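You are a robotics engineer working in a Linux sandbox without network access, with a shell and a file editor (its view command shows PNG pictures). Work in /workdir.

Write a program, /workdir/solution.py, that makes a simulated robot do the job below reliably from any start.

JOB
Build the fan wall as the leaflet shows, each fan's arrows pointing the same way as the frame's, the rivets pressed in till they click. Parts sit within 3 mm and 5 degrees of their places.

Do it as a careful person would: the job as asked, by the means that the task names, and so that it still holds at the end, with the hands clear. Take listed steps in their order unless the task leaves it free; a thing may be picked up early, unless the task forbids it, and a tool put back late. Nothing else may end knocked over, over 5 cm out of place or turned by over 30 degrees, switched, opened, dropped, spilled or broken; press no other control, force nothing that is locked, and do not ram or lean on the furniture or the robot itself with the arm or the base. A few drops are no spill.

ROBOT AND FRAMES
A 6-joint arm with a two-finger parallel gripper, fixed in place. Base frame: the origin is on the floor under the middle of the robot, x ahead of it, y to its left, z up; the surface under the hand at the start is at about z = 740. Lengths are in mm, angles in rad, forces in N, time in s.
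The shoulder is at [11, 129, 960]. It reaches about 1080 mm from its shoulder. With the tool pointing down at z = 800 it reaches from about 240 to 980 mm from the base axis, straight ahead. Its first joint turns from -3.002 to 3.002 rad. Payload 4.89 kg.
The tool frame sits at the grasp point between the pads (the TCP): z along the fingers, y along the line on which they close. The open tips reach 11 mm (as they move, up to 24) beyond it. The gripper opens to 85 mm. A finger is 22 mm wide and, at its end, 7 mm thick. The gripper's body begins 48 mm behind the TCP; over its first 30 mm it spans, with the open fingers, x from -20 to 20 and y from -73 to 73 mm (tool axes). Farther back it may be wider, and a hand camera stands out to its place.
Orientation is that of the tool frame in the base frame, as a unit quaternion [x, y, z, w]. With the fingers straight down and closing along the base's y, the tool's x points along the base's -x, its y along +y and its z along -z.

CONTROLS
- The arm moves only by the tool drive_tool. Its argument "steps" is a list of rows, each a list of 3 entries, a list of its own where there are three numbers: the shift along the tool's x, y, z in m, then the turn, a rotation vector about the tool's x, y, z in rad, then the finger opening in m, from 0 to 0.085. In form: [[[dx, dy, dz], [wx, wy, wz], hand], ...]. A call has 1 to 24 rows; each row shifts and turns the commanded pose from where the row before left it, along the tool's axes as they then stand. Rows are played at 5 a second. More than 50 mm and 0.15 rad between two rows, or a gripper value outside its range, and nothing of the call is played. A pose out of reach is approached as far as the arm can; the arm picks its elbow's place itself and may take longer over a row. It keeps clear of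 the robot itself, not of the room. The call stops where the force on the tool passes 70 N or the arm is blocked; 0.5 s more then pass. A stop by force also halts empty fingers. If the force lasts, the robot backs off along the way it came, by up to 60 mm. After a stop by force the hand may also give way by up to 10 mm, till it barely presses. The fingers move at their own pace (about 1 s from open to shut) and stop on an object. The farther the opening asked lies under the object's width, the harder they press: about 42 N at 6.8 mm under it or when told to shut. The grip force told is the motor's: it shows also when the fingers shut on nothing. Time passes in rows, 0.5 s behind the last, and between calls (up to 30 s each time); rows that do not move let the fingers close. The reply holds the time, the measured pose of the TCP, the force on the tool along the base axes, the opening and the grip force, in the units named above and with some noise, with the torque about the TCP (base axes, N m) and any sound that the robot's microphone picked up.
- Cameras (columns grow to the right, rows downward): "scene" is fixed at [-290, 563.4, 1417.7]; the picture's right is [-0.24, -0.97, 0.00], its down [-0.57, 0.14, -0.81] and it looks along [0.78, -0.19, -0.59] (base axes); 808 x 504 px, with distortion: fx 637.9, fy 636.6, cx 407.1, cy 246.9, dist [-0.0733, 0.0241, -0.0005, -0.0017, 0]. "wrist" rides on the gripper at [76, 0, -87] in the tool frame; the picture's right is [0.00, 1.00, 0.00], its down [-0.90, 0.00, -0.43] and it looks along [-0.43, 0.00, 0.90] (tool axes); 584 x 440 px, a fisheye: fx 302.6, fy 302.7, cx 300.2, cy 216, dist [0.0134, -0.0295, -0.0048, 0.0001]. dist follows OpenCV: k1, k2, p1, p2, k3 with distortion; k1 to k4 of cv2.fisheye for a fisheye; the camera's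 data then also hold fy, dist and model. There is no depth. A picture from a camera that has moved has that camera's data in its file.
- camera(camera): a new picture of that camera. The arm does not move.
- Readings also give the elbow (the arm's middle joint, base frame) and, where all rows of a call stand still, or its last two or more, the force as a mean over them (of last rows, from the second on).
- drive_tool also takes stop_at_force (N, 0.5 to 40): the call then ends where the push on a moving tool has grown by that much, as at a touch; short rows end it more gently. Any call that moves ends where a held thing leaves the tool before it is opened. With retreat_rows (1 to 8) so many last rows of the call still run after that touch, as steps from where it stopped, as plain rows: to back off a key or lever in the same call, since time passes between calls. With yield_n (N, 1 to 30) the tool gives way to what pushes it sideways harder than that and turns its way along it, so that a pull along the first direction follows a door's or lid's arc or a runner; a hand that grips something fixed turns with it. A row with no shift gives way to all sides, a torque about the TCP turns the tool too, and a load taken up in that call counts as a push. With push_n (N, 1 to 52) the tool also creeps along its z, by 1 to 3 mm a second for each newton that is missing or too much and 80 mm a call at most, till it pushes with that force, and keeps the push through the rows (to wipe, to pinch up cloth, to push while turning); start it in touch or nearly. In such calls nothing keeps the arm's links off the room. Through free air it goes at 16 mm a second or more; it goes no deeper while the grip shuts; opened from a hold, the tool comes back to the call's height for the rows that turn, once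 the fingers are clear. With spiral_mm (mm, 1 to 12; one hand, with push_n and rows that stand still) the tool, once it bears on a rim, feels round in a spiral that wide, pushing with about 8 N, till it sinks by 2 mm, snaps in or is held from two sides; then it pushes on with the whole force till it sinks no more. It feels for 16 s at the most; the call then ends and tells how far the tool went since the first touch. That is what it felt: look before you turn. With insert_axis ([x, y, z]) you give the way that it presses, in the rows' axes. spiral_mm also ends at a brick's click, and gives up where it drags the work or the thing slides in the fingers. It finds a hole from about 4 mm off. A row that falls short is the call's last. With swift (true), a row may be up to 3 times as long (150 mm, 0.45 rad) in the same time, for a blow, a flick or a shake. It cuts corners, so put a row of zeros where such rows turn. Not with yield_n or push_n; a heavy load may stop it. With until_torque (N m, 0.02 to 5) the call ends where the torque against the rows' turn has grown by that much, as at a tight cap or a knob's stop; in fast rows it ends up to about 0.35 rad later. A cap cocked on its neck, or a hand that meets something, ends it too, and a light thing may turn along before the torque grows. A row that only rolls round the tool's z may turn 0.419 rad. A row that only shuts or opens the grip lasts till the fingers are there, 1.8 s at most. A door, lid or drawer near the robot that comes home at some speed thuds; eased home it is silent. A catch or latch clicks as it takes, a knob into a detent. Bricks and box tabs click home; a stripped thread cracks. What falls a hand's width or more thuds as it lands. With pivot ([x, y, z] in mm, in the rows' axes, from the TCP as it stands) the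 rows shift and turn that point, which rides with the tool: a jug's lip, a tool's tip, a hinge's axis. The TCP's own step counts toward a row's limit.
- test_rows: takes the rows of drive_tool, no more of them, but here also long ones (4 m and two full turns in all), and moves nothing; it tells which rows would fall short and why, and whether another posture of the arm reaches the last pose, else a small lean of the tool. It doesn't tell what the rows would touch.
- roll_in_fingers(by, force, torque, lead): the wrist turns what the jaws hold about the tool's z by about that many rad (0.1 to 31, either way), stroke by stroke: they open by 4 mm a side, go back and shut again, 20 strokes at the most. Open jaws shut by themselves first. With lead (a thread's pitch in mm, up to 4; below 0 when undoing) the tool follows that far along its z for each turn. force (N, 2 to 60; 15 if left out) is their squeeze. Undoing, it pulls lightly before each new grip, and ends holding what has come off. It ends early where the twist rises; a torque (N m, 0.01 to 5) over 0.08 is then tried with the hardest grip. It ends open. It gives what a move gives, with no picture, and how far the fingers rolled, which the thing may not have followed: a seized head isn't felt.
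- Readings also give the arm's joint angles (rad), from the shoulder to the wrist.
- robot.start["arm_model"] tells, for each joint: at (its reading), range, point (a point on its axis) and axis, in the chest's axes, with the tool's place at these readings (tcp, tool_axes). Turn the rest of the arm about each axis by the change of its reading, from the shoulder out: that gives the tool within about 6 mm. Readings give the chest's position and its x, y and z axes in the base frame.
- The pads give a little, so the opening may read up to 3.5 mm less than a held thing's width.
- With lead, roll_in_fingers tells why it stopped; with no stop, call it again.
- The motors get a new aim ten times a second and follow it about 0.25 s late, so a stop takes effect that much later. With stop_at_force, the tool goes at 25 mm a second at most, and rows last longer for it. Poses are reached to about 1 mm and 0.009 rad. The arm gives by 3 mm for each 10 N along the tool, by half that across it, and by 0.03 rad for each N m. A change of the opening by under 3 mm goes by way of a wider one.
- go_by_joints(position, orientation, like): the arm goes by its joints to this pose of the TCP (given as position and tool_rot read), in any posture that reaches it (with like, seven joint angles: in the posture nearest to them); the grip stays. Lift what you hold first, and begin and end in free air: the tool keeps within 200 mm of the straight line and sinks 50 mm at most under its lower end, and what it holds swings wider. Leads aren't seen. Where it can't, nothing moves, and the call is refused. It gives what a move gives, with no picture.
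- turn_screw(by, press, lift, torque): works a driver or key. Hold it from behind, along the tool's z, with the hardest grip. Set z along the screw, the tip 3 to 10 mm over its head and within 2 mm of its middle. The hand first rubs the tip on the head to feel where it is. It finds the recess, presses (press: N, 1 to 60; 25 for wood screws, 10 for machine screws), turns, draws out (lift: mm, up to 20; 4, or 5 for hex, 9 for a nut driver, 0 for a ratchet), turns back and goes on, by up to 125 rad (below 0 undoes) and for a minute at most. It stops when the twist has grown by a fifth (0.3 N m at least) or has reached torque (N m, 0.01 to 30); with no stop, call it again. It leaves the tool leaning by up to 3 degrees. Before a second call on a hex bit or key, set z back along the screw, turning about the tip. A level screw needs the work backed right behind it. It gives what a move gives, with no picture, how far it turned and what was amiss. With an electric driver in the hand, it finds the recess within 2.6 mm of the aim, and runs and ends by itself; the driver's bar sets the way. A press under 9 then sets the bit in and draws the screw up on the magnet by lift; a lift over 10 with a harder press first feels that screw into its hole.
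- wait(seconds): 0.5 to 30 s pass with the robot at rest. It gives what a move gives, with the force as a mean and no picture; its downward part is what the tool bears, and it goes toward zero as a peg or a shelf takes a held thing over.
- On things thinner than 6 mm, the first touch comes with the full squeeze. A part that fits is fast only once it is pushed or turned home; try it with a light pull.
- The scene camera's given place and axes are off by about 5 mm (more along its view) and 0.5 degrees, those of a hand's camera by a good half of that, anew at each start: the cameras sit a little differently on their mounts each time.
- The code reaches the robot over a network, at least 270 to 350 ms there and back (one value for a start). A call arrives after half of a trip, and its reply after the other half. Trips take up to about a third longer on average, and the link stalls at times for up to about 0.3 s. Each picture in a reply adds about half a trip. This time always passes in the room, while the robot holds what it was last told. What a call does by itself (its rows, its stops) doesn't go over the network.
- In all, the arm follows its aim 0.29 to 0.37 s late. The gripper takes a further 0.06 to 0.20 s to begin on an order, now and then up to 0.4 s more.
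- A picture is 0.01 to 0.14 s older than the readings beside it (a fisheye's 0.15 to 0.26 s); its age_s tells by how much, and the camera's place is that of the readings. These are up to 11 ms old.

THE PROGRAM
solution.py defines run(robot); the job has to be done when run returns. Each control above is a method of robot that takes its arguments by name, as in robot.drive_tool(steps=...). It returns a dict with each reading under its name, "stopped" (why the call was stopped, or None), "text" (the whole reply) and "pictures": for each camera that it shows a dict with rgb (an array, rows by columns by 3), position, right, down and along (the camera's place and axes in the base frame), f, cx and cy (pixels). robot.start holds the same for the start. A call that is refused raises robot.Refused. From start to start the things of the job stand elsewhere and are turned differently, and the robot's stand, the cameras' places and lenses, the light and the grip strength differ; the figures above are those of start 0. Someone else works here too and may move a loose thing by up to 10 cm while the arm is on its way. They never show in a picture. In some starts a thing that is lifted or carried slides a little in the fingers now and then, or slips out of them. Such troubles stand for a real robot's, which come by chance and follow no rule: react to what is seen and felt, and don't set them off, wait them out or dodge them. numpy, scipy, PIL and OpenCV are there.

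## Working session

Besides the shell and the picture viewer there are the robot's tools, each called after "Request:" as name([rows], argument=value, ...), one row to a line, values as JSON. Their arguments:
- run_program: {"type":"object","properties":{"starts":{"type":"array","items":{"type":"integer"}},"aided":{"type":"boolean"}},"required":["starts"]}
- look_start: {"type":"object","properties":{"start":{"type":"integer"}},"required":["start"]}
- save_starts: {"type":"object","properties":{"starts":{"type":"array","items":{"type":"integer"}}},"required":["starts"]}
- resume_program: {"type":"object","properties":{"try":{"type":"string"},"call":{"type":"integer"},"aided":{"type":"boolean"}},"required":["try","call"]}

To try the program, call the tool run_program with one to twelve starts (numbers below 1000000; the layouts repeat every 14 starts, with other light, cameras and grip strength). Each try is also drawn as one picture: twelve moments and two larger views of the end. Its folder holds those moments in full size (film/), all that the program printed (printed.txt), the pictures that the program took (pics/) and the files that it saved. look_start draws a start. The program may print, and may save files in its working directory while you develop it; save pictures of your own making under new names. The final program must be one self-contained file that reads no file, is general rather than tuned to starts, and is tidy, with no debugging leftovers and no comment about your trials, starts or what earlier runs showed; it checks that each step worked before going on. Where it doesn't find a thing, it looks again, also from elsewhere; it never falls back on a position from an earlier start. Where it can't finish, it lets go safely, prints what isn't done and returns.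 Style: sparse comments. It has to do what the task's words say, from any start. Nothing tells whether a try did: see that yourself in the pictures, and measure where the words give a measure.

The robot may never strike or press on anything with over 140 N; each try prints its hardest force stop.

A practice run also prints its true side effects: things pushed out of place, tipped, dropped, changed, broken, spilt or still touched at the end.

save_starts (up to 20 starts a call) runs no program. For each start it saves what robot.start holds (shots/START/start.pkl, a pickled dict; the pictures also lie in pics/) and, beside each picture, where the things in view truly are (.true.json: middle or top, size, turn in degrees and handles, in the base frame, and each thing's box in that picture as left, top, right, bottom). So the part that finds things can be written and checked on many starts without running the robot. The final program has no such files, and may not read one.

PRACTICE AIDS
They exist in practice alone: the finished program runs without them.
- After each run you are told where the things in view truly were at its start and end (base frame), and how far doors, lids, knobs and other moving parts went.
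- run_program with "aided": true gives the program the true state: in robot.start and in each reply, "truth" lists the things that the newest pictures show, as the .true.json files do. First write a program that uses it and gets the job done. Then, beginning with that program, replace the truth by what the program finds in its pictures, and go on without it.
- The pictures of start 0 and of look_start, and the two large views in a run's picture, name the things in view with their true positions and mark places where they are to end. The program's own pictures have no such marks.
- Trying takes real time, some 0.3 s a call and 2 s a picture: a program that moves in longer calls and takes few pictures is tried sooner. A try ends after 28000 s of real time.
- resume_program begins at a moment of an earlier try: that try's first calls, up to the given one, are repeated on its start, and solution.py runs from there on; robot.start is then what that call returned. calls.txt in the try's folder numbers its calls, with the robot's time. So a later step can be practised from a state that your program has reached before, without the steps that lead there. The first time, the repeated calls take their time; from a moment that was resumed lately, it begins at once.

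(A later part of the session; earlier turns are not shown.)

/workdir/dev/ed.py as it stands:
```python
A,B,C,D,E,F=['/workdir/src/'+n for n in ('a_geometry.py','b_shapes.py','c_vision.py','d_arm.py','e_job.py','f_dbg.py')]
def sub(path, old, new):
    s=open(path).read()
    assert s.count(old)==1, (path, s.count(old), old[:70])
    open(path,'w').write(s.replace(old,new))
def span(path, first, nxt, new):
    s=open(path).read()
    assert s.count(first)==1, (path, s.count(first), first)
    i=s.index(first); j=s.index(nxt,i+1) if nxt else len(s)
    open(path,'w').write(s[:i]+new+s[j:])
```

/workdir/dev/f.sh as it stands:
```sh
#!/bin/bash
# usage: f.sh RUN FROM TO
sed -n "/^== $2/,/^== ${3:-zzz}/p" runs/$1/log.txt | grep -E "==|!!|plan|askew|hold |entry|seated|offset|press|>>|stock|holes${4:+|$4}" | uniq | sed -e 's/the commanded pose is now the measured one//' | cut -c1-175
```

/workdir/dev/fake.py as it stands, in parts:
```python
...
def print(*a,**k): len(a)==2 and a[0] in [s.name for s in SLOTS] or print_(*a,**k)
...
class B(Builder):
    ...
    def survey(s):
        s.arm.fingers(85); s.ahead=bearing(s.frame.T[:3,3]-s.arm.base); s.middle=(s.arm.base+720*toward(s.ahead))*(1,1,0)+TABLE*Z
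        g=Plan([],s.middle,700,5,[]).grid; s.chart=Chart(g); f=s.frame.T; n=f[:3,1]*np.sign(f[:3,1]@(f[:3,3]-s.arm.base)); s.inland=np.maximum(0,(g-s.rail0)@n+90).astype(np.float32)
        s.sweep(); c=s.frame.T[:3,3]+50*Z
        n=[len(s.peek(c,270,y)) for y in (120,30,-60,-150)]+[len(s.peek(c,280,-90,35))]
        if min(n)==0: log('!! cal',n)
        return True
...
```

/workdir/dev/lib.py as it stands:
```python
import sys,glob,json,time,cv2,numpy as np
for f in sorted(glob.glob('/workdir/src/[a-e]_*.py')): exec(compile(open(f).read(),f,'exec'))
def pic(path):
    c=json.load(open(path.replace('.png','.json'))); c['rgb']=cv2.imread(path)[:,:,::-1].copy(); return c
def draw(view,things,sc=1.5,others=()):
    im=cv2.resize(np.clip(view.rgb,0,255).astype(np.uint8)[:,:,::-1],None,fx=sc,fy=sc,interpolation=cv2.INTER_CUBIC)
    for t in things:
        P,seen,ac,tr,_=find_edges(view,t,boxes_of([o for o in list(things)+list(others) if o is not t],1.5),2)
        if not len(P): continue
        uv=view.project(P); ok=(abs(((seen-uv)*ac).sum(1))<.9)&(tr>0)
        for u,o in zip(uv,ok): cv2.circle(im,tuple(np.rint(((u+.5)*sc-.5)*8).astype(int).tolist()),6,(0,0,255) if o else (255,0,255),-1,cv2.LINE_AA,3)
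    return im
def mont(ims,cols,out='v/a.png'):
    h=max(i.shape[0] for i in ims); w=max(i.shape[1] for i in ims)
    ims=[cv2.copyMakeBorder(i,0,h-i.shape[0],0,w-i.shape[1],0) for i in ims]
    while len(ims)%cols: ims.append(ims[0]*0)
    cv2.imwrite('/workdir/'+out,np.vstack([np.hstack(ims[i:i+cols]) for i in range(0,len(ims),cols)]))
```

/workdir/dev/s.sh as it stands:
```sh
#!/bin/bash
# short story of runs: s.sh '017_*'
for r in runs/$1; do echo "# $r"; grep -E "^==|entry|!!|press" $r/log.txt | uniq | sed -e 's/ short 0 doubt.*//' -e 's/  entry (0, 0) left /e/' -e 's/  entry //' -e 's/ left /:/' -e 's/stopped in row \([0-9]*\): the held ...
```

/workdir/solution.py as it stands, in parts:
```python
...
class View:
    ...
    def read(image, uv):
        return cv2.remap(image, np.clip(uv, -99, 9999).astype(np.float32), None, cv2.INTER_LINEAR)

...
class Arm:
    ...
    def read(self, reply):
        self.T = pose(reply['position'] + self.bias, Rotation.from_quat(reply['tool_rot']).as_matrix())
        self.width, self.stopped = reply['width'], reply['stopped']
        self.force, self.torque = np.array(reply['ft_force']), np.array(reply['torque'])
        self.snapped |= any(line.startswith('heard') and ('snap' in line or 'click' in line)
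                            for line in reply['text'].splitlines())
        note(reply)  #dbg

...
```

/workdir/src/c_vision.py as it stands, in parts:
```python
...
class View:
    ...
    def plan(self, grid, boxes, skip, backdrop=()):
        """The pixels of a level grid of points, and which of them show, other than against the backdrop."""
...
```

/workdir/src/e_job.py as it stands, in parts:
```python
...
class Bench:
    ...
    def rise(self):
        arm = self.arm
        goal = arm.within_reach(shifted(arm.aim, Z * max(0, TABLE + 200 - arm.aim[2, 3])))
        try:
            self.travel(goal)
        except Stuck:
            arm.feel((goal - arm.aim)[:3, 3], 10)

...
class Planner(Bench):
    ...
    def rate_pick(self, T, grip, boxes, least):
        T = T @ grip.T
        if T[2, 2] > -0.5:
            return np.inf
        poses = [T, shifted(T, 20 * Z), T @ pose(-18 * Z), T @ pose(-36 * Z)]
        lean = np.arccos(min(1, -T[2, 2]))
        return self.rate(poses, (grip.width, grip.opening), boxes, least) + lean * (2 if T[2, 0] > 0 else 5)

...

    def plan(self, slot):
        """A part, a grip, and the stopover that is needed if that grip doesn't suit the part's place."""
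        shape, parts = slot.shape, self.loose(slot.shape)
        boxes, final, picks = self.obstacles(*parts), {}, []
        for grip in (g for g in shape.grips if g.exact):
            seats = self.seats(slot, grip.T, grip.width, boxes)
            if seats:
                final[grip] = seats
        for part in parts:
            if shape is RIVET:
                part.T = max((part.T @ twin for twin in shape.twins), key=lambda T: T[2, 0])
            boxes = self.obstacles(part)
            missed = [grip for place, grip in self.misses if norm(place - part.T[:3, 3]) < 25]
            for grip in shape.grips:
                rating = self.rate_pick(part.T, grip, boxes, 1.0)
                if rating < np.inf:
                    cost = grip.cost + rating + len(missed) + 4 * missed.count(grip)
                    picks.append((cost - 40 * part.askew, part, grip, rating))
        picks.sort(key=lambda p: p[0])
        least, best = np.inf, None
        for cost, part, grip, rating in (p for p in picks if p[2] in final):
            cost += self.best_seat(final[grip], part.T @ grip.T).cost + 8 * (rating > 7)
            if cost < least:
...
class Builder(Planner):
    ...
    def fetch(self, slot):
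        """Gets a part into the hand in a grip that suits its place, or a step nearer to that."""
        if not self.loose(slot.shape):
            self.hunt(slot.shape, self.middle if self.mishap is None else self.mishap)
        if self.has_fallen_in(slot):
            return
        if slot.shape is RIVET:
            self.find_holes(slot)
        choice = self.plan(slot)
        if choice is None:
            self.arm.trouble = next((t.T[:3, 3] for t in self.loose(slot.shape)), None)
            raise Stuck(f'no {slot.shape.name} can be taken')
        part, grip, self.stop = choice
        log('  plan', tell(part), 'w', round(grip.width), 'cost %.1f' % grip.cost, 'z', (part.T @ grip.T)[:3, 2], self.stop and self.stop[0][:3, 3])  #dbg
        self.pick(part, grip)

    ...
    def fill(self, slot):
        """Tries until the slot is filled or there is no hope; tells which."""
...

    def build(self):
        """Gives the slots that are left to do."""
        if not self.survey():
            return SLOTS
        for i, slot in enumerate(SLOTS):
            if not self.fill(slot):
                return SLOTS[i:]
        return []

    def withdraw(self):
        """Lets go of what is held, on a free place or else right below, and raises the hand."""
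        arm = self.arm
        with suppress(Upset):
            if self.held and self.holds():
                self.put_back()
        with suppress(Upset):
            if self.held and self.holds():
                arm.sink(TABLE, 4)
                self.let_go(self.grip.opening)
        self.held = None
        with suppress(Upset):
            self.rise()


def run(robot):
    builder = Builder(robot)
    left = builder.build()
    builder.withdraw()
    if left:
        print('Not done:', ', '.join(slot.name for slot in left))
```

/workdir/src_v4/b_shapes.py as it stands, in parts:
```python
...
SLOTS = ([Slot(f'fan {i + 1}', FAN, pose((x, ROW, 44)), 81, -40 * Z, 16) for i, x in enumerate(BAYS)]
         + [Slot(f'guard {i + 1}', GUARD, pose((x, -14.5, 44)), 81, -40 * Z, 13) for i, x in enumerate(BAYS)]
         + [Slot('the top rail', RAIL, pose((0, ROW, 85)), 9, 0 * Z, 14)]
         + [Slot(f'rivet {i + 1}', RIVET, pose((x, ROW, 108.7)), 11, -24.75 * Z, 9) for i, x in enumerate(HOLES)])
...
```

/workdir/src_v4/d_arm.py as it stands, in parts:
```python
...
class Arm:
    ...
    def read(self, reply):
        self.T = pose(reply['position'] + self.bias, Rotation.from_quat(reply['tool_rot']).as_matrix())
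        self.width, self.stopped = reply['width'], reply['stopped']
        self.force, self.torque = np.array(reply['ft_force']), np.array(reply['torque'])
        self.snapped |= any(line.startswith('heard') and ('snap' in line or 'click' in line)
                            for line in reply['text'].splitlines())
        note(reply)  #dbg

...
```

Request:
run_program(starts=[39,44,46,47,48,50,51,52], aided=true)

```text
start 39: the program ran to its end; ended at 965 s after 549 calls; force stops 0; side effects: none; picture: runs/020_start39/film.png
truly, at the start (base frame, mm): fan frame middle [601.0, 695.0, 787.0], turned -38.0 degrees; bay fan middle [320.0, 859.0, 780.0], turned -63.0 degrees; finger guard middle [753.0, 422.0, 794.0], turned -52.0 degrees; bay fan middle [444.0, 887.0, 780.0], turned 170.0 degrees; finger guard middle [788.0, 450.0, 794.0], turned -52.0 degrees; bay fan middle [268.0, 746.0, 780.0], turned -154.0 degrees; finger guard middle [823.0, 478.0, 794.0], turned -52.0 degrees; top rail middle [496.0, 532.0, 758.0], turned -50.0 degrees; push rivet middle [930.0, 595.0, 748.0], turned -133.0 degrees; push rivet middle [760.0, 539.0, 748.0], turned -43.0 degrees; push rivet middle [673.0, 249.0, 748.0], turned -178.0 degrees; push rivet middle [859.0, 356.0, 748.0], turned 44.0 degrees
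truly, at the end (base frame, mm): fan frame middle [601.0, 695.0, 787.0], turned -38.0 degrees; bay fan middle [531.0, 765.0, 784.0], turned -37.0 degrees; finger guard middle [592.0, 684.0, 792.0], turned -38.0 degrees; bay fan middle [686.0, 645.0, 784.0], turned -38.0 degrees; finger guard middle [515.0, 744.0, 792.0], turned -38.0 degrees; bay fan middle [609.0, 705.0, 784.0], turned -38.0 degrees; finger guard middle [669.0, 624.0, 792.0], turned -38.0 degrees; top rail middle [609.0, 705.0, 843.0], turned -38.0 degrees; push rivet middle [724.0, 615.0, 831.0], turned 127.0 degrees; push rivet middle [569.0, 735.0, 831.0], turned 128.0 degrees; push rivet middle [492.0, 795.0, 831.0], turned 130.0 degrees; push rivet middle [647.0, 675.0, 831.0], turned 172.0 degrees; guard rack middle [788.0, 450.0, 749.0], turned -52.0 degrees; leaflet middle [734.0, 915.0, 873.0], turned -57.0 degrees; rivet holder middle [697.0, 343.0, 753.0], turned -45.0 degrees

start 44: the program ran to its end; ended at 810 s after 462 calls; force stops 0; side effects: none; picture: runs/020_start44/film.png
truly, at the start (base frame, mm): fan frame middle [579.0, 482.0, 787.0], turned -43.0 degrees; bay fan middle [233.0, 778.0, 780.0], turned 106.0 degrees; finger guard middle [701.0, 235.0, 794.0], turned -53.0 degrees; bay fan middle [358.0, 623.0, 780.0], turned -102.0 degrees; finger guard middle [737.0, 262.0, 794.0], turned -53.0 degrees; bay fan middle [407.0, 717.0, 780.0], turned 146.0 degrees; finger guard middle [773.0, 290.0, 794.0], turned -53.0 degrees; top rail middle [407.0, 390.0, 758.0], turned -41.0 degrees; push rivet middle [628.0, 110.0, 748.0], turned -100.0 degrees; push rivet middle [851.0, 317.0, 748.0], turned -81.0 degrees; push rivet middle [571.0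, 316.0, 748.0], turned -109.0 degrees; push rivet middle [791.0, 151.0, 748.0], turned 92.0 degrees
truly, at the end (base frame, mm): fan frame middle [579.0, 482.0, 787.0], turned -43.0 degrees; bay fan middle [587.0, 491.0, 784.0], turned -43.0 degrees; finger guard middle [640.0, 404.0, 792.0], turned -43.0 degrees; bay fan middle [516.0, 558.0, 784.0], turned -43.0 degrees; finger guard middle [569.0, 471.0, 792.0], turned -43.0 degrees; bay fan middle [659.0, 423.0, 784.0], turned -43.0 degrees; finger guard middle [498.0, 538.0, 792.0], turned -43.0 degrees; top rail middle [587.0, 490.0, 843.0], turned -43.0 degrees; push rivet middle [694.0, 390.0, 831.0], turned 141.0 degrees; push rivet middle [623.0, 457.0, 831.0], turned 166.0 degrees; push rivet middle [480.0, 591.0, 831.0], turned 133.0 degrees; push rivet middle [551.0, 524.0, 831.0], turned 120.0 degrees; guard rack middle [737.0, 262.0, 749.0], turned -53.0 degrees; leaflet middle [712.0, 662.0, 873.0], turned -47.0 degrees; rivet holder middle [661.0, 166.0, 753.0], turned -45.0 degrees

start 46: the program ran to its end; ended at 894 s after 494 calls; force stops 0; side effects: none; picture: runs/020_start46/film.png
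truly, at the start (base frame, mm): fan frame middle [501.0, 522.0, 787.0], turned -28.0 degrees; bay fan middle [383.0, 750.0, 780.0], turned 132.0 degrees; finger guard middle [869.0, 278.0, 794.0], turned -21.0 degrees; bay fan middle [227.0, 622.0, 780.0], turned 156.0 degrees; finger guard middle [886.0, 320.0, 794.0], turned -21.0 degrees; bay fan middle [302.0, 706.0, 780.0], turned 68.0 degrees; finger guard middle [902.0, 362.0, 794.0], turned -21.0 degrees; top rail middle [410.0, 391.0, 758.0], turned -39.0 degrees; push rivet middle [922.0, 164.0, 748.0], turned 151.0 degrees; push rivet middle [767.0, 23.0, 748.0], turned 50.0 degrees; push rivet middle [653.0, 277.0, 748.0], turned 157.0 degrees; push rivet middle [621.0, 113.0, 748.0], turned 126.0 degrees; rivet holder middle [697.0, 131.0, 753.0], turned -45.0 degrees
truly, at the end (base frame, mm): fan frame middle [501.0, 522.0, 787.0], turned -28.0 degrees; bay fan middle [506.0, 533.0, 784.0], turned -28.0 degrees; finger guard middle [407.0, 555.0, 792.0], turned -28.0 degrees; bay fan middle [593.0, 487.0, 784.0], turned -27.0 degrees; finger guard middle [494.0, 509.0, 792.0], turned -28.0 degrees; bay fan middle [419.0, 578.0, 784.0], turned -27.0 degrees; finger guard middle [581.0, 463.0, 792.0], turned -28.0 degrees; top rail middle [506.0, 533.0, 843.0], turned -28.0 degrees; push rivet middle [637.0, 465.0, 831.0], turned 110.0 degrees; push rivet middle [463.0, 555.0, 831.0], turned 138.0 degrees; push rivet middle [376.0, 601.0, 831.0], turned 156.0 degrees; push rivet middle [550.0, 510.0, 831.0], turned 162.0 degrees; leaflet middle [745.0, 673.0, 873.0], turned -40.0 degrees; guard rack middle [886.0, 320.0, 749.0], turned -21.0 degrees; rivet holder middle [697.0, 131.0, 753.0],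 turned -45.0 degrees

start 47: the program ran to its end; ended at 1171 s after 591 calls; force stops 0; side effects: none; picture: runs/020_start47/film.png
truly, at the start (base frame, mm): fan frame middle [510.0, 683.0, 787.0], turned -36.0 degrees; bay fan middle [172.0, 882.0, 780.0], turned 179.0 degrees; finger guard middle [735.0, 328.0, 794.0], turned -36.0 degrees; bay fan middle [153.0, 740.0, 780.0], turned -180.0 degrees; finger guard middle [761.0, 364.0, 794.0], turned -36.0 degrees; bay fan middle [367.0, 915.0, 780.0], turned -60.0 degrees; finger guard middle [787.0, 401.0, 794.0], turned -36.0 degrees; top rail middle [378.0, 541.0, 758.0], turned -47.0 degrees; push rivet middle [505.0, 511.0, 748.0], turned 44.0 degrees; push rivet middle [602.0, 443.0, 748.0], turned -2.0 degrees; push rivet middle [689.0, 471.0, 748.0], turned 5.0 degrees; push rivet middle [552.0, 326.0, 748.0], turned 95.0 degrees
truly, at the end (base frame, mm): fan frame middle [510.0, 683.0, 787.0], turned -37.0 degrees; bay fan middle [518.0, 693.0, 784.0], turned -37.0 degrees; finger guard middle [501.0, 672.0, 792.0], turned -36.0 degrees; bay fan middle [439.0, 751.0, 784.0], turned -37.0 degrees; finger guard middle [422.0, 730.0, 792.0], turned -37.0 degrees; bay fan middle [596.0, 635.0, 784.0], turned -36.0 degrees; finger guard middle [581.0, 613.0, 792.0], turned 143.0 degrees; top rail middle [517.0, 694.0, 843.0], turned -37.0 degrees; push rivet middle [399.0, 781.0, 831.0], turned 137.0 degrees; push rivet middle [556.0, 664.0, 831.0], turned 158.0 degrees; push rivet middle [478.0, 722.0, 831.0], turned 135.0 degrees; push rivet middle [635.0, 606.0, 831.0], turned 141.0 degrees; leaflet middle [743.0, 787.0, 873.0], turned -38.0 degrees; guard rack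 middle [761.0, 364.0, 749.0], turned -36.0 degrees; rivet holder middle [661.0, 308.0, 753.0], turned -45.0 degrees
guard 1 the guard has slipped out
guard 1 stopped in row 1: the held thing left th
guard 1 stopped in row 17: the held thing left t
guard 2 the guard has slipped out
guard 2 stopped in row 1: the held thing left th

start 48: the program ran to its end; ended at 879 s after 473 calls; force stops 0; side effects: none; picture: runs/020_start48/film.png
truly, at the start (base frame, mm): fan frame middle [546.0, 499.0, 787.0], turned 135.0 degrees; bay fan middle [255.0, 509.0, 780.0], turned 74.0 degrees; finger guard middle [701.0, 243.0, 794.0], turned -51.0 degrees; bay fan middle [296.0, 676.0, 780.0], turned 120.0 degrees; finger guard middle [736.0, 271.0, 794.0], turned -51.0 degrees; bay fan middle [349.0, 814.0, 780.0], turned -52.0 degrees; finger guard middle [771.0, 299.0, 794.0], turned -51.0 degrees; top rail middle [452.0, 364.0, 758.0], turned -52.0 degrees; push rivet middle [604.0, 122.0, 748.0], turned -176.0 degrees; push rivet middle [915.0, 287.0, 748.0], turned -125.0 degrees; push rivet middle [874.0, 263.0, 748.0], turned 10.0 degrees; push rivet middle [560.0, 187.0, 748.0], turned 46.0 degrees
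truly, at the end (base frame, mm): fan frame middle [546.0, 499.0, 787.0], turned 135.0 degrees; bay fan middle [537.0, 491.0, 784.0], turned 135.0 degrees; finger guard middle [487.0, 579.0, 792.0], turned -45.0 degrees; bay fan middle [607.0, 422.0, 784.0], turned 135.0 degrees; finger guard middle [556.0, 509.0, 792.0], turned -45.0 degrees; bay fan middle [468.0, 560.0, 784.0], turned 135.0 degrees; finger guard middle [626.0, 440.0, 792.0], turned -45.0 degrees; top rail middle [537.0, 491.0, 843.0], turned -45.0 degrees; push rivet middle [503.0, 525.0, 831.0], turned 123.0 degrees; push rivet middle [572.0, 456.0, 831.0], turned 150.0 degrees; push rivet middle [642.0, 387.0, 831.0], turned 128.0 degrees; push rivet middle [434.0, 595.0, 831.0], turned 133.0 degrees; leaflet middle [707.0, 708.0, 873.0], turned -53.0 degrees

start 50: the program ran to its end; ended at 863 s after 484 calls; force stops 0; side effects: none; picture: runs/020_start50/film.png
truly, at the start (base frame, mm): fan frame middle [419.0, 498.0, 787.0], turned -49.0 degrees; bay fan middle [212.0, 682.0, 780.0], turned -29.0 degrees; finger guard middle [683.0, 214.0, 794.0], turned -9.0 degrees; bay fan middle [276.0, 741.0, 780.0], turned -33.0 degrees; finger guard middle [691.0, 258.0, 794.0], turned -9.0 degrees; bay fan middle [333.0, 830.0, 780.0], turned -108.0 degrees; finger guard middle [698.0, 302.0, 794.0], turned -9.0 degrees; top rail middle [325.0, 405.0, 758.0], turned 143.0 degrees; push rivet middle [552.0, 306.0, 748.0], turned -19.0 degrees; push rivet middle [634.0, 373.0, 748.0], turned -64.0 degrees; push rivet middle [466.0, 197.0, 748.0], turned 41.0 degrees; push rivet middle [502.0, 152.0, 748.0], turned 31.0 degrees; leaflet middle [648.0, 609.0, 873.0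], turned -48.0 degrees; rivet holder middle [590.0, 166.0, 753.0], turned -45.0 degrees
truly, at the end (base frame, mm): fan frame middle [419.0, 498.0, 787.0], turned -49.0 degrees; bay fan middle [428.0, 506.0, 784.0], turned -49.0 degrees; finger guard middle [472.0, 415.0, 792.0], turned -49.0 degrees; bay fan middle [493.0, 432.0, 784.0], turned -49.0 degrees; finger guard middle [408.0, 489.0, 792.0], turned -49.0 degrees; bay fan middle [364.0, 580.0, 784.0], turned -49.0 degrees; finger guard middle [344.0, 563.0, 792.0], turned -49.0 degrees; top rail middle [428.0, 506.0, 843.0], turned 131.0 degrees; push rivet middle [396.0, 543.0, 831.0], turned 113.0 degrees; push rivet middle [525.0, 395.0, 831.0], turned -71.0 degrees; push rivet middle [460.0, 469.0, 831.0], turned 135.0 degrees; push rivet middle [332.0, 617.0, 831.0], turned 134.0 degrees; leaflet middle [648.0, 609.0, 873.0], turned -48.0 degrees; guard rack middle [691.0, 258.0, 749.0], turned -9.0 degrees; rivet holder middle [590.0, 166.0, 753.0], turned -45.0 degrees

start 51: the program ran to its end; ended at 1129 s after 601 calls; force stops 0; side effects: none; picture: runs/020_start51/film.png
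truly, at the start (base frame, mm): fan frame middle [522.0, 479.0, 787.0], turned -45.0 degrees; bay fan middle [393.0, 677.0, 780.0], turned 25.0 degrees; finger guard middle [728.0, 264.0, 794.0], turned -47.0 degrees; bay fan middle [249.0, 675.0, 780.0], turned 168.0 degrees; finger guard middle [760.0, 295.0, 794.0], turned -47.0 degrees; bay fan middle [395.0, 841.0, 780.0], turned 160.0 degrees; finger guard middle [793.0, 325.0, 794.0], turned -47.0 degrees; top rail middle [412.0, 394.0, 758.0], turned 124.0 degrees; push rivet middle [690.0, 444.0, 748.0], turned 27.0 degrees; push rivet middle [665.0, 85.0, 748.0], turned -82.0 degrees; push rivet middle [889.0, 484.0, 748.0], turned 21.0 degrees; push rivet middle [639.0, 284.0, 748.0], turned 55.0 degrees
truly, at the end (base frame, mm): fan frame middle [522.0, 479.0, 787.0], turned -45.0 degrees; bay fan middle [600.0, 419.0, 784.0], turned -45.0 degrees; finger guard middle [581.0, 399.0, 792.0], turned -45.0 degrees; bay fan middle [461.0, 557.0, 784.0], turned -45.0 degrees; finger guard middle [512.0, 469.0, 792.0], turned -45.0 degrees; bay fan middle [531.0, 488.0, 784.0], turned -45.0 degrees; finger guard middle [442.0, 539.0, 792.0], turned -45.0 degrees; top rail middle [530.0, 488.0, 843.0], turned 135.0 degrees; push rivet middle [565.0, 453.0, 831.0], turned -164.0 degrees; push rivet middle [496.0, 523.0, 831.0], turned 123.0 degrees; push rivet middle [635.0, 384.0, 831.0], turned 87.0 degrees; push rivet middle [427.0, 592.0, 831.0], turned 139.0 degrees; guard rack middle [761.0, 295.0, 749.0], turned -47.0 degrees; rivet holder middle [661.0, 166.0, 753.0], turned -45.0 degrees; leaflet middle [685.0, 727.0, 873.0], turned -57.0 degrees
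fan 1 stopped in row 1: the held thing left th
rivet 3 the rivet is not where it was

start 52: the program ran to its end; ended at 1014 s after 546 calls; force stops 0; side effects: none; picture: runs/020_start52/film.png
truly, at the start (base frame, mm): fan frame middle [545.0, 483.0, 787.0], turned 119.0 degrees; bay fan middle [276.0, 794.0, 780.0], turned 50.0 degrees; finger guard middle [714.0, 196.0, 794.0], turned -52.0 degrees; bay fan middle [292.0, 490.0, 780.0], turned 34.0 degrees; finger guard middle [750.0, 224.0, 794.0], turned -52.0 degrees; bay fan middle [243.0, 656.0, 780.0], turned -75.0 degrees; finger guard middle [786.0, 251.0, 794.0], turned -52.0 degrees; top rail middle [460.0, 344.0, 758.0], turned -37.0 degrees; push rivet middle [625.0, 149.0, 748.0], turned 49.0 degrees; push rivet middle [798.0, 419.0, 748.0], turned 49.0 degrees; push rivet middle [804.0, 148.0, 748.0], turned -66.0 degrees; push rivet middle [897.0, 64.0, 748.0], turned 89.0 degrees; rivet holder middle [697.0, 131.0, 753.0], turned -45.0 degrees; guard rack middle [750.0, 224.0, 749.0], turned -52.0 degrees
truly, at the end (base frame, mm): fan frame middle [545.0, 483.0, 787.0], turned 119.0 degrees; bay fan middle [583.0, 392.0, 784.0], turned 119.0 degrees; finger guard middle [509.0, 576.0, 792.0], turned -61.0 degrees; bay fan middle [535.0, 477.0, 784.0], turned 119.0 degrees; finger guard middle [605.0, 404.0, 792.0], turned -61.0 degrees; bay fan middle [486.0, 563.0, 784.0], turned 120.0 degrees; finger guard middle [558.0, 490.0, 792.0], turned -60.0 degrees; top rail middle [535.0, 477.0, 843.0], turned -61.0 degrees; push rivet middle [462.0, 605.0, 831.0], turned 108.0 degrees; push rivet middle [558.0, 434.0, 831.0], turned 149.0 degrees; push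 rivet middle [607.0, 349.0, 831.0], turned 116.0 degrees; push rivet middle [510.0, 520.0, 831.0], turned 85.0 degrees; leaflet middle [839.0, 590.0, 873.0], turned -51.0 degrees
```

```bash
cd /workdir; dev/s.sh '020_*'; dev/f.sh 020_start47 "guard 1" "guard 3" "grasp" | head -50; grep -n -B8 -A8 "has slipped out" runs/020_start47/log.txt | cut -c1-170 | head -40
```

```text
# runs/020_start39
|f1 e-0.5 |f1 |f2 e-0.4 |f2 |f3 e-0.6 |f3 |g1 e-0.6 |g1 |g2 e-0.7 |g2 |g3 e-0.4 |g3 |ttop rail e-0.1 |ttop rail |r1 e-0.1 |r1 p:0.4 |r2 e0.9 |r2 p:-0.7 |r3 e-0.5 |r3 p:-0.6 |r4 e0.4 |r4 p:-0.1 
# runs/020_start44
|f1 e6.8 |f1 |f2 e-0.1 |f2 |f3 e-0.3 |f3 |g1 e-0.2 |g1 |g2 e-0.6 |g2 |g3 e-0.6 |g3 |ttop rail e-0.2 |ttop rail |r1 e-0.1 |r1 p:-0.6 |r2 e-0.0 |r2 p:-0.8 |r3 e-0.2 |r3 p:-0.6 |r4 e0.4 |r4 p:-0.8 
# runs/020_start46
|f1 e-0.2 |f1 |f2 e-0.5 |f2 |f3 e-0.2 |f3 |g1 e-0.3 |g1 |g2 e-0.4 |g2 |g3 e-0.0 |g3 |ttop rail e0.1 |ttop rail |r1 e-0.6 |r1 p:-0.8 |r2 e-0.4 |r2 p:-0.7 |r3 e0.2 |r3 p:-0.5 |r4 e-0.3 |r4 p:-0.7 
# runs/020_start47
|f1 e-0.3 |f1 |f2 e-2.2 |f2 |f3 e-0.0 |f3 |g1 !! the guard has slipped out !! stopped in row 1: the held thing:the tool; the commanded  |g1 !! stopped in row 17: the held thing:the tool; the commanded |g1 e-0.5 |g1 |g2 !! the guard has slipped out !! stopped in row 1: the held thing:the tool; the commanded  |g2 e-1.1 |g2 |g3 e-0.2 |g3 |ttop rail e-0.4 |ttop rail |r1 e-0.4 |r1 p:-0.8 |r2 e-0.0 |r2 p:-0.6 |r3 e-0.7 |r3 p:-0.9 |r4 e0.5 |r4 p:-0.7 
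# runs/020_start48
|f1 e0.0 |f1 |f2 e-0.2 |f2 |f3 e-0.0 |f3 |g1 e-0.4 |g1 |g2 e-0.3 |g2 |g3 e-0.6 |g3 |ttop rail e0.2 |ttop rail |r1 e0.0 |r1 p:-0.5 |r2 e0.6 |r2 p:-0.6 |r3 e0.6 |r3 p:-0.6 |r4 e-0.5 |r4 p:-0.8 
# runs/020_start50
|f1 e-0.5 |f1 |f2 e-0.5 |f2 |f3 e-0.5 |f3 |g1 e-0.6 |g1 |g2 e-0.7 |g2 |g3 e-0.3 |g3 |ttop rail e0.0 |ttop rail |r1 e-0.6 |r1 p:-0.9 |r2 e-0.1 |r2 p:-0.7 |r3 e-0.8 |r3 p:-0.6 |r4 e0.3 |r4 p:-0.8 
# runs/020_start51
|f1 !! stopped in row 1: the held thing:the tool; the commanded  |f1 e-0.4 |f1 |f2 e-0.3 |f2 |f3 e-0.1 |f3 |g1 e-0.2 |g1 |g2 e2.3 |g2 |g3 e4.0 |g3 |ttop rail e-0.0 |ttop rail |r1 e-0.7 |r1 p:-0.5 |r2 e0.6 |r2 p:-0.7 |r3 !! the rivet is not where it was |r3 e0.3 |r3 p:-0.4 |r4 e-0.2 |r4 p:-0.4 
# runs/020_start52
|f1 e-0.2 |f1 |f2 e-0.0 |f2 |f3 e-0.2 |f3 |g1 e-0.1 |g1 |g2 e-0.5 |g2 |g3 e-0.9 |g3 |ttop rail e0.3 |ttop rail |r1 e-0.5 |r1 p:-0.7 |r2 e-0.8 |r2 p:-0.8 |r3 e-0.5 |r3 p:-0.7 |r4 e0.2 |r4 p:-0.6 
== guard 1
  plan guard(0) q0.86 [760.3, 365.5, 794.5] truth[0.8, -0.3, -0.5] tilt 0 w 5 cost 0.0 z [0.0, 0.0, -1.0] None
  grasp 4.9 5
!! the guard has slipped out
   >> ['stopped in row 1: the held thing left the tool; ']
!! stopped in row 1: the held thing left the tool; 
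  askew top rail(askew 99) q0.20 [527.4, 455.8, 906.4] truth[-149.4, 86.3, -148.4] tilt 0
  stock guard(0) q0.71 [759.5, 365.8, 794.5] truth[0.6, 0.3, -0.5] tilt 0
== guard 1
  plan guard(0) q0.75 [786.9, 401.9, 794.5] truth[0.2, 0.3, -0.5] tilt 0 w 5 cost 0.0 z [-0.0, 0.0, -1.0] None
  grasp 4.7 5
== guard 1
   >> ['stopped in row 17: the held thing left the tool; ']
!! stopped in row 17: the held thing left the tool; 
  stock top rail(0) q0.76 [378.2, 541.7, 758.0] truth[-0.1, 0.4, -0.0] tilt 0
  askew guard(askew 93) q0.69 [439.3, 610.5, 744.3] truth[-0.2, 0.7, 0.7] tilt 92
  stock guard(askew 93) q0.69 [439.3, 610.5, 744.3] truth[-0.2, 0.7, 0.7] tilt 92
== guard 1
  plan guard(askew 93) q0.69 [439.3, 610.5, 744.3] truth[-0.2, 0.7, 0.7] tilt 92 w 80 cost 3.0 z [0.0, 0.0, -1.0] [264.3, 797.4, 742.5]
  confirm guard(askew 93) q0.79 [439.6, 610.6, 744.3] truth[-0.5, 0.6, 0.7] tilt 92 moved 0.4 
  confirm guard(askew 93) q0.79 [439.6, 610.6, 744.3] truth[-0.5, 0.6, 0.7] tilt 92 moved 0.0 
  confirm guard(askew 93) q0.67 [439.6, 611.0, 744.3] truth[-0.4, 0.2, 0.7] tilt 92 moved 0.5 
  confirm guard(askew 93) q0.70 [439.5, 610.7, 744.3] truth[-0.4, 0.4, 0.8] tilt 92 moved 0.3 
  grasp 79.8 80
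== guard 1
  hold guard(askew 90) q0.69 [259.6, 791.4, 786.5] truth[-0.4, -0.2, 1.6] tilt 89 shift [-0.5, -0.1, 0.8] 2
== guard 1
  plan guard(0) q0.71 [759.5, 365.8, 794.5] truth[0.7, 0.4, -0.4] tilt 0 w 5 cost 0.0 z [0.0, -0.0, -1.0] None
  grasp 4.9 5
== guard 1
  hold guard(0) q0.98 [370.8, 662.9, 904.3] truth[0.3, -0.7, 0.8] tilt 0 shift [-0.6, -0.0, 0.8] -3
  entry (0, 0) left -0.5 short 0 doubt 0.2
== guard 1
  offset 0.0 guard(0) q0.91 [422.4, 731.1, 792.3] truth[-0.3, 0.1, -0.3] tilt 0 25.88885960230243 off [-0.0, -0.5, -0.4]
== guard 2
  plan guard(0) q0.74 [734.4, 328.8, 794.5] truth[0.7, 0.4, -0.4] tilt 0 w 5 cost 0.0 z [0.0, -0.0, -1.0] None
  grasp 5.0 5
!! the guard has slipped out
   >> ['stopped in row 1: the held thing left the tool; ']
!! stopped in row 1: the held thing left the tool; 
  askew guard(askew 4) q0.76 [736.1, 330.5, 793.6] truth[0.0, 0.7, 0.4] tilt 4
  stock guard(askew 4) q0.76 [736.1, 330.5, 793.6] truth[0.0, 0.7, 0.4] tilt 4
== guard 2
  plan guard(askew 4) q0.76 [736.1, 330.5, 793.6] truth[0.0, 0.7, 0.4] tilt 4 w 5 cost 0.0 z [-0.0, -0.1, -1.0] None
  confirm guard(askew 4) q0.85 [736.5, 330.6, 793.7] truth[-0.4, 0.5, 0.3] tilt 4 moved 0.4 
  confirm guard(askew 4) q0.85 [736.5, 330.7, 793.7] truth[-0.3, 0.4, 0.3] tilt 4 moved 0.1 
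  confirm guard(askew 4) q0.93 [736.2, 331.1, 793.7] truth[-0.1, 0.0, 0.3] tilt 4 moved 0.5 
  confirm guard(askew 4) q0.89 [736.4, 331.1, 793.7] truth[-0.3, 0.1, 0.2] tilt 4 moved 0.2 
  grasp 4.7 5
== guard 2
189-  look 26 t 321.1 w 23.4
190-  confirm guard(0) q0.85 [761.2, 365.0, 794.5] truth[-0.1, 0.2, -0.5] tilt 0 moved 0.3 
191-  confirm guard(0) q0.91 [761.1, 365.1, 794.5] truth[-0.0, 0.1, -0.5] tilt 0 moved 0.1 
192-    2  at [761.1, 365.4, 884.3] err [1.2, 0.9, -0.1] [1.9, -0.7, -2.3] F [0.1, 0.6, -0.3] M [-1.0, 1.0, 0.0] w 23.4
193-    8 {'stop_at_force': 7} at [760.5, 364.5, 855.3] err [0.6, 0.4, 0.6] [1.9, -0.7, -2.3] F [-0.5, -0.3, 0.1] M [-1.0, -1.0, 2.0] w 23.4
194-    2  at [761.5, 364.7, 852.1] err [1.0, 0.0, 0.1] [1.9, -0.7, -2.3] F [0.0, 0.5, 0.2] M [-1.0, -1.0, 0.0] w 23.4
195-  grasp 4.9 5
196-    5 {'stop_at_force': 25} at [761.3, 365.2, 871.2] err [0.8, 0.5, -0.8] [1.9, -0.7, -2.3] F [-0.5, -0.1, 0.1] M [-3.0, 3.0, 0.0] w 0.0
197:!! the guard has slipped out
198-   >> ['stopped in row 1: the held thing left the tool; the commanded pose is now the measured one']
199-    2  at [761.1, 365.0, 871.5] err [0.6, 0.3, -30.5] [0.6, 1.9, -2.3] F [1.1, 0.5, -0.4] M [5.0, 3.0, 1.0] w 0.0
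200-!! stopped in row 1: the held thing left the tool; the commanded pose is now the measured one
201-    2  at [761.1, 365.0, 901.3] err [-0.1, 0.0, -0.2] [1.3, -2.5, -0.0] F [-0.5, -0.3, 1.2] M [-1.0, -2.0, -1.0] w 0.0
202-  travel 0 short 0.0 to [761.1, 365.0, 940.0]
203-    2  at [761.8, 365.4, 940.2] err [0.7, 0.4, 0.2] [1.3, -2.5, -0.0] F [-0.3, -0.1, 0.2] M [2.0, -2.0, -2.0] w 0.0
204-  travel 0 short 0.0 to [777.9, 331.4, 975.3]
205-    24  at [774.7, 337.7, 969.4] err [-0.2, 0.6, 0.2] [-3.4, 3.4, 1.5] F [0.8, 0.2, 0.4] M [0.0, 0.0, -2.0] w 84.8
--
362-  confirm guard(0) q0.88 [734.8, 328.8, 794.5] truth[0.3, 0.4, -0.4] tilt 0 moved 0.4 
363-  confirm guard(0) q0.86 [734.9, 328.6, 794.5] truth[0.2, 0.6, -0.4] tilt 0 moved 0.2 
364-    2  at [734.0, 328.1, 884.8] err [-1.1, 1.4, 0.9] [-1.9, 0.6, -0.1] F [0.7, -0.2, 0.5] M [-1.0, -2.0, 2.0] w 24.2
365-    1  at [735.0, 328.3, 883.5] err [-0.7, 1.2, -0.3] [-1.9, 0.6, -0.1] F [0.3, -0.3, -0.5] M [1.0, 0.0, -2.0] w 24.2
366-    8 {'stop_at_force': 7} at [734.5, 326.7, 855.6] err [-1.1, -0.7, 0.7] [-1.9, 0.6, -0.1] F [-0.2, 0.0, -0.2] M [1.0, -2.0, 0.0] w 24.2
367-    2  at [735.0, 328.8, 852.7] err [-1.0, -0.5, 0.8] [-1.9, 0.6, -0.1] F [0.1, 0.1, -0.7] M [1.0, 0.0, -1.0] w 24.2
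368-  grasp 5.0 5
369-    5 {'stop_at_force': 25} at [735.6, 328.7, 872.3] err [-0.4, -0.6, 0.4] [-1.9, 0.6, -0.1] F [0.0, 0.1, 0.9] M [1.0, 0.0, 2.0] w 0.0
370:!! the guard has slipped out
371-   >> ['stopped in row 1: the held thing left the tool; the commanded pose is now the measured one']
372-    2  at [735.4, 328.7, 872.5] err [-0.6, -0.6, -29.4] [-1.9, 0.6, -0.1] F [-0.3, -0.1, 0.6] M [3.0, 0.0, 2.0] w 0.0
373-!! stopped in row 1: the held thing left the tool; the commanded pose is now the measured one
374-    2  at [735.4, 327.7, 902.3] err [-0.0, -1.1, -0.2] [0.0, 0.0, 0.0] F [-0.5, -0.3, 1.5] M [0.0, 0.0, 1.0] w 0.0
375-  travel 0 short 0.0 to [735.4, 328.8, 940.0]
376-    2  at [734.7, 327.6, 940.9] err [-0.7, -1.1, 0.9] [0.0, 0.0, 0.0] F [-2.0, -0.1, 0.7] M [0.0, -4.0, 1.0] w 0.0
377-  travel 0 short 0.0 to [752.5, 295.5, 975.3]
378-    24  at [749.5, 301.2, 970.1] err [-0.1, -0.1, 0.8] [-3.1, -3.8, 1.6] F [-0.5, 0.6, 0.8] M [1.0, -5.0, 1.0] w 85.1
```

```bash
cd /workdir; ls runs/020_start47/film; python - <<'EOF'
import cv2
im=cv2.imread('runs/020_start47/film.png'); print(im.shape)
EOF
```

```text
00_0s.png
01_18s.png
02_73s.png
03_129s.png
04_193s.png
05_251s.png
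06_348s.png
07_450s.png
08_645s.png
09_820s.png
10_1067s.png
11_1171s.png
(1000, 1280, 3)
```

View /workdir/runs/020_start47/film.png

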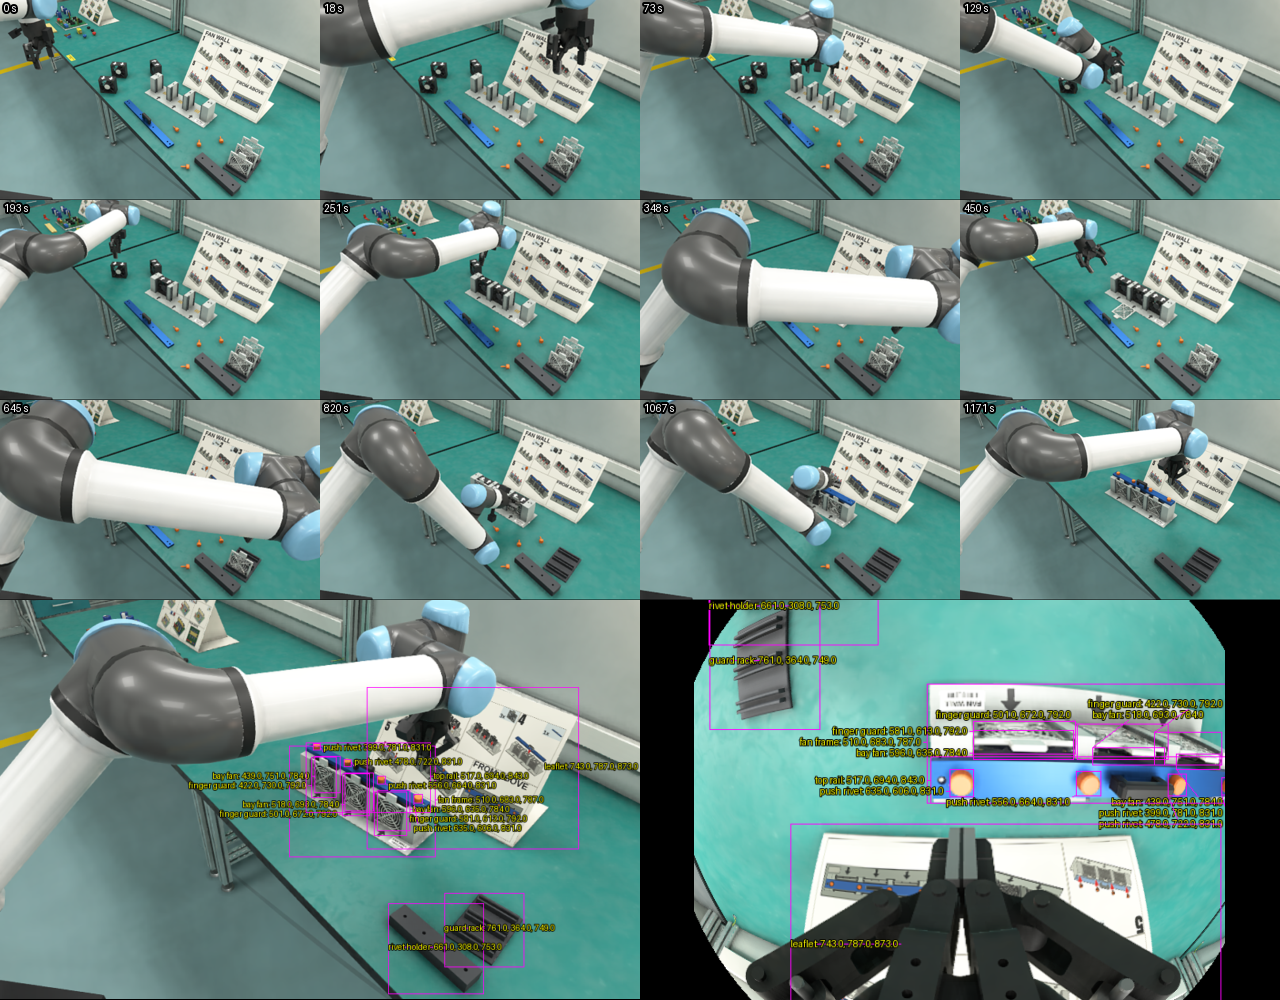

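```bash
cd /workdir; cp -r src src_v5; cat dev/build.py; python dev/build.py final; awk 'length>120{print FILENAME": "FNR": "length}' solution.py; python -m pyflakes solution.py 2>&1 | head; python - <<'EOF'
import re,ast,collections
s=open('solution.py').read()
t=ast.parse(s)
names=collections.Counter(re.findall(r'[A-Za-z_][A-Za-z_0-9]*',s))
for n in ast.walk(t):
    if isinstance(n,(ast.FunctionDef,ast.ClassDef)) and names[n.name]<2: print('unused def',n.name)
    if isinstance(n,ast.Attribute) and isinstance(n.ctx,ast.Store) and len(re.findall(r'\.'+n.attr+r'\b',s))<2: print('unused attr',n.attr)
    if isinstance(n,ast.Name) and isinstance(n.ctx,ast.Store) and names[n.id]<2: print('unused name',n.id)
    if isinstance(n,ast.alias) and names[n.asname or n.name]<2: print('unused import',n.name)
for f in ast.walk(t):
    if isinstance(f,ast.FunctionDef):
        st={n.id for n in ast.walk(f) if isinstance(n,ast.Name) and isinstance(n.ctx,ast.Store)}|{a.arg for a in f.args.args}
        ld={n.id for n in ast.walk(f) if isinstance(n,ast.Name) and isinstance(n.ctx,ast.Load)}
        u=st-ld-{'_','self'}
        if u: print(f.name,u)
EOF
grep -n "#" solution.py | cut -c1-140; grep -n "print\|open(" solution.py
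```

```text
import sys,glob
s=''.join(open(f).read() for f in sorted(glob.glob('/workdir/src/[a-f]_*.py')))
if 'final' in sys.argv: s='\n'.join(l for l in s.split('\n') if not l.endswith('#dbg')).rstrip()+'\n'
compile(s,'solution.py','exec'); open('/workdir/solution.py','w').write(s); print(s.count('\n'),'lines')
1813 lines
python3.13: No module named pyflakes
unused attr force
unused attr torque
edges {'eye'}
21:# ---------------------------------------------------------------- geometry
130:# ---------------------------------------------------------------- the things
132:# Weights of red, green and blue that are greater inside an outline than outside it.
135:# A round edge shows only as part of an outline.
306:GUARD.rows[GUARD.rows[:, 2] * abs(GUARD.rows[:, 4]) > 56, 12:15] = DARK  # the tab's top lies in the fingers' shadow
431:# Where to feel for an opening: along the pads, where the hold is less certain, and across them.
470:# ---------------------------------------------------------------- seeing
844:# ---------------------------------------------------------------- moving
979:# ---------------------------------------------------------------- the bench
1309:# ---------------------------------------------------------------- the job
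1311:# A seat is a part's pose in the frame; short is how far above it the fingers have to let go.
1813:        print('Not done:', ', '.join(slot.name for slot in left))
```

```bash
cd /workdir; python - <<'EOF'
exec(open('dev/ed.py').read())
sub(D, """        self.force, self.torque = np.array(reply['ft_force']), np.array(reply['torque'])
""", """        self.force, self.torque = np.array(reply['ft_force']), np.array(reply['torque'])  #dbg
""")
span(E, "    def build(self):", "    def withdraw(self):", '''    def build(self, left):
        """Fills the slots in their order, striking each off the list, up to the first that can't be."""
        try:
            found = self.survey()
        except Upset:
            self.rise()
            found = self.survey()
        while found and left and self.fill(left[0]):
            left.pop(0)

''')
span(E, "def run(robot):", None, '''def run(robot):
    builder, left = Builder(robot), list(SLOTS)
    try:
        builder.build(left)
    except Exception as error:
        print('Gave up:', error)
        import traceback; traceback.print_exc()  #dbg
    builder.withdraw()
    if left:
        print('Not done:', ', '.join(slot.name for slot in left))
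''')
EOF
grep -n "build()" dev/*.py; sed -n 50,80p dev/fake.py
```

```text
dev/fake.py:64:    try: left=[s.name for s in b.build()]
        f=s.arm.sink; s.arm.sink=lambda h,force,step=4: f(h+6,force)
        super().set_down(*a); s.arm.sink=f
    def recount(s,*a): raise SystemError('no plan')
    def views_of(s,*a): return [1]
    def survey(s):
        s.arm.fingers(85); s.ahead=bearing(s.frame.T[:3,3]-s.arm.base); s.middle=(s.arm.base+720*toward(s.ahead))*(1,1,0)+TABLE*Z
        g=Plan([],s.middle,700,5,[]).grid; s.chart=Chart(g); f=s.frame.T; n=f[:3,1]*np.sign(f[:3,1]@(f[:3,3]-s.arm.base)); s.inland=np.maximum(0,(g-s.rail0)@n+90).astype(np.float32)
        s.sweep(); c=s.frame.T[:3,3]+50*Z
        n=[len(s.peek(c,270,y)) for y in (120,30,-60,-150)]+[len(s.peek(c,280,-90,35))]
        if min(n)==0: log('!! cal',n)
        return True
def go(i,things=None):
    r=Fake(i); b=r.b=B(r); b.things=things or layout(i); b.frame=next(t for t in b.things if t.shape is FRAME); b.rail0=next(t for t in b.things if t.shape is RAIL).T[:3,3]
    go.b=b; LOG.clear(); t0=time.time()
    try: left=[s.name for s in b.build()]
    except SystemError as e: left=[l for l in LOG if l.startswith('==')][-1]+' no plan; loose %s'%[tell(t) for t in b.things if not t.slot and t.shape in (FAN,GUARD,RIVET)]
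    print(i,'left',left[:1] if isinstance(left,list) else left[:75],'rows',r.rows,'%.0fs'%(time.time()-t0),'stops',sum(l.startswith('  plan') and not l.endswith('None') for l in LOG),'short',[l.split()[3] for l in LOG if l.startswith('  travel') and 'short 0.0' not in l],[l for l in LOG if '!!' in l][:3])
if __name__=='__main__':
    for i in map(int,sys.argv[1].split(',')):
        T=layout(i)
        if 'tumble' in sys.argv:
            rng=np.random.default_rng(i); seen_=set()
            for t in T:
                R=[r for r in RESTS[8:] if r.shape is t.shape]
                if R and (t.shape not in seen_):
                    seen_.add(t.shape); r=R[rng.integers(len(R))]; w=rng.integers(len(r.ways))
                    for k in range(300):
                        p=t.T[:3,3]*(1,1,0)+740*Z+np.r_[rng.normal(0,k/2+1,2),0]*(t.shape is not RAIL)
                        u=Thing(r.shape,level(p,rng.uniform(0,7) if t.shape is not RAIL else bearing(t.T[:3,0]))@r.ways[w])
                        if clearance(placed(u.T,u.shape.balls),pack(boxes_of([o for o in T if o is not t])))>8 and 500<norm(p[:2])<880: t.T=u.T; print('  ',t.shape.name,RESTS.index(r),w,end=''); break
        go(i,T)
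```

```bash
cd /workdir; sed -i 's/try: left=\[s.name for s in b.build()\]/try: left=list(SLOTS); b.build(left); left=[s.name for s in left]/' dev/fake.py; python - <<'EOF'
exec(open('dev/ed.py').read())
sub(E, "    def plan(self, slot):", "    def plan(self, slot, margin):")
sub(E, "rating = self.rate_pick(part.T, grip, boxes, 1.0)", "rating = self.rate_pick(part.T, grip, boxes, margin)")
sub(E, "choice = self.plan(slot)", "choice = self.plan(slot, 1.0) or self.plan(slot, -2.0)")
EOF
cat dev/cover.py
```

```text
# how often a part that touches something has no plan: cover.py shape layouts n
import sys
args=sys.argv[1:]; sys.argv=['x']
exec(open('/workdir/dev/fake.py').read().split("if __name__")[0])
import pickle
shape={'fan':FAN,'guard':GUARD,'rail':RAIL,'rivet':RIVET}[args[0]]; bad=[]; n=0
for i in map(int,args[1].split(',')):
    rng=np.random.default_rng(i)
    for k in range(int(args[2])):
        T=layout(i); r=Fake(i); b=r.b=B(r); b.things=T; b.frame=next(t for t in T if t.shape is FRAME); b.rail0=next(t for t in T if t.shape is RAIL).T[:3,3].copy()
        S=[s for s in SLOTS if s.shape is shape]; slot=S[rng.integers(len(S))]
        for s in SLOTS[:SLOTS.index(slot)]:
            t=b.loose(s.shape)[0]; t.slot=s; t.T=b.frame.T@s.T
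        L=b.loose(shape); part=L[rng.integers(len(L))]; T[:]=[t for t in T if t not in L or t is part]
        R=[r_ for r_ in RESTS if r_.shape is shape and r_ is not GUARD_STANDS and (r_ is not RIVET_ON_HEAD or k%8==0)]; r_=R[rng.integers(len(R))]; w=r_.ways[rng.integers(len(r_.ways))]
        a=part.T[:3,3]; c=(b.frame.T@slot.T)[:3,3]; O=b.obstacles(part)
        for _ in range(20000):
            p=(a+rng.uniform(0,1)*(c-a)+np.r_[rng.normal(0,45,2),0])*(1,1,0)+740*Z
            q=apply(inv(b.frame.T),p); p[2]+=4*(shape is RIVET and abs(q[0])<175 and abs(q[1])<50)
            U=level(p,rng.uniform(0,7))@w
            O2=pack([x for t in b.others(part) for x in (t.boxes()[1:] if t is b.frame and p[2]>741 else t.boxes())])
            balls=placed(U,np.vstack([shape.balls,[[0,0,.75,8.4]]]) if shape is RIVET else shape.balls)
            if 0<clearance(balls,O2)<2: break
        else: continue
        part.T=U; n+=1
        if b.plan(slot) is None:
            near=min(b.others(part),key=lambda t:clearance(balls,pack(t.boxes()[1:] if t is b.frame and p[2]>741 else t.boxes())))
            print(i,k,'rest',RESTS.index(r_),'near',near.shape.name,apply(inv(near.T),U[:3,3]).round(),'yaw',round(np.degrees(bearing((inv(near.T)@U)[:3,2 if shape is RIVET else 0]))),'r',round(norm((p-b.arm.base)[:2])),flush=True); bad.append(1)
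print(args[0],len(bad),'of',n)
```

```bash
cd /workdir; python - <<'EOF'
p='dev/cover.py'; s=open(p).read()
s=s.replace("if b.plan(slot) is None:","if b.plan(slot,1.0) is None:\n            print('relaxed:',b.plan(slot,-2.0) is not None,end=' ')")
open(p,'w').write(s)
EOF
(timeout 560 python dev/cover.py rivet 0,2,5,9,11 24 > v/c1.txt 2>&1 &) ; timeout 280 python dev/cover.py fan 0,2,5,11 15; timeout 270 python dev/cover.py rail 0,2,5,11 15; cat v/c1.txt
```

```text
relaxed: False 0 7 rest 9 near frame [-1. 93. 40.] yaw -99 r 744
relaxed: True 2 2 rest 9 near frame [-179.   93.   40.] yaw 117 r 810
relaxed: False 5 7 rest 9 near frame [-146.   78.   40.] yaw 166 r 914
relaxed: False 11 7 rest 8 near frame [-220.   55.   19.] yaw 76 r 962
relaxed: False 11 10 rest 8 near frame [-182.   94.   19.] yaw 105 r 992
relaxed: False 11 14 rest 8 near frame [-176.   94.   19.] yaw 177 r 991
fan 6 of 60
relaxed: False 2 6 rest 12 near frame [-69. -88.  17.] yaw -180 r 619
relaxed: False 5 5 rest 12 near frame [  48. -144.   17.] yaw 34 r 673
relaxed: True 5 6 rest 12 near rivet [  9. 156. -57.] yaw 90 r 629
rail 3 of 60
```

```bash
cd /workdir; sleep 100; cat v/c1.txt; pkill -f cover.py; python dev/build.py; timeout 300 python dev/fake.py 3 2>&1 | tail -3 | cut -c1-200
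```

```text
relaxed: True 5 13 rest 7 near frame [-13.  64.   8.] yaw -149 r 882
relaxed: True 5 16 rest 7 near frame [-14.  63.   8.] yaw -33 r 882
relaxed: False 11 0 rest 13 near frame [56. 63.  6.] yaw -64 r 946
relaxed: False 11 5 rest 7 near frame [137.  45.  12.] yaw 20 r 936
relaxed: False 11 9 rest 7 near frame [34. 41. 12.] yaw -157 r 923
relaxed: False 11 11 rest 7 near frame [-57.  62.   8.] yaw 134 r 945
relaxed: False 11 14 rest 7 near frame [93. 63.  8.] yaw 136 r 948
relaxed: False 11 17 rest 7 near frame [-13.  64.   8.] yaw -151 r 945
rivet 8 of 120
1867 lines
3 left [] rows 1656 19s stops 2 short [] []
```

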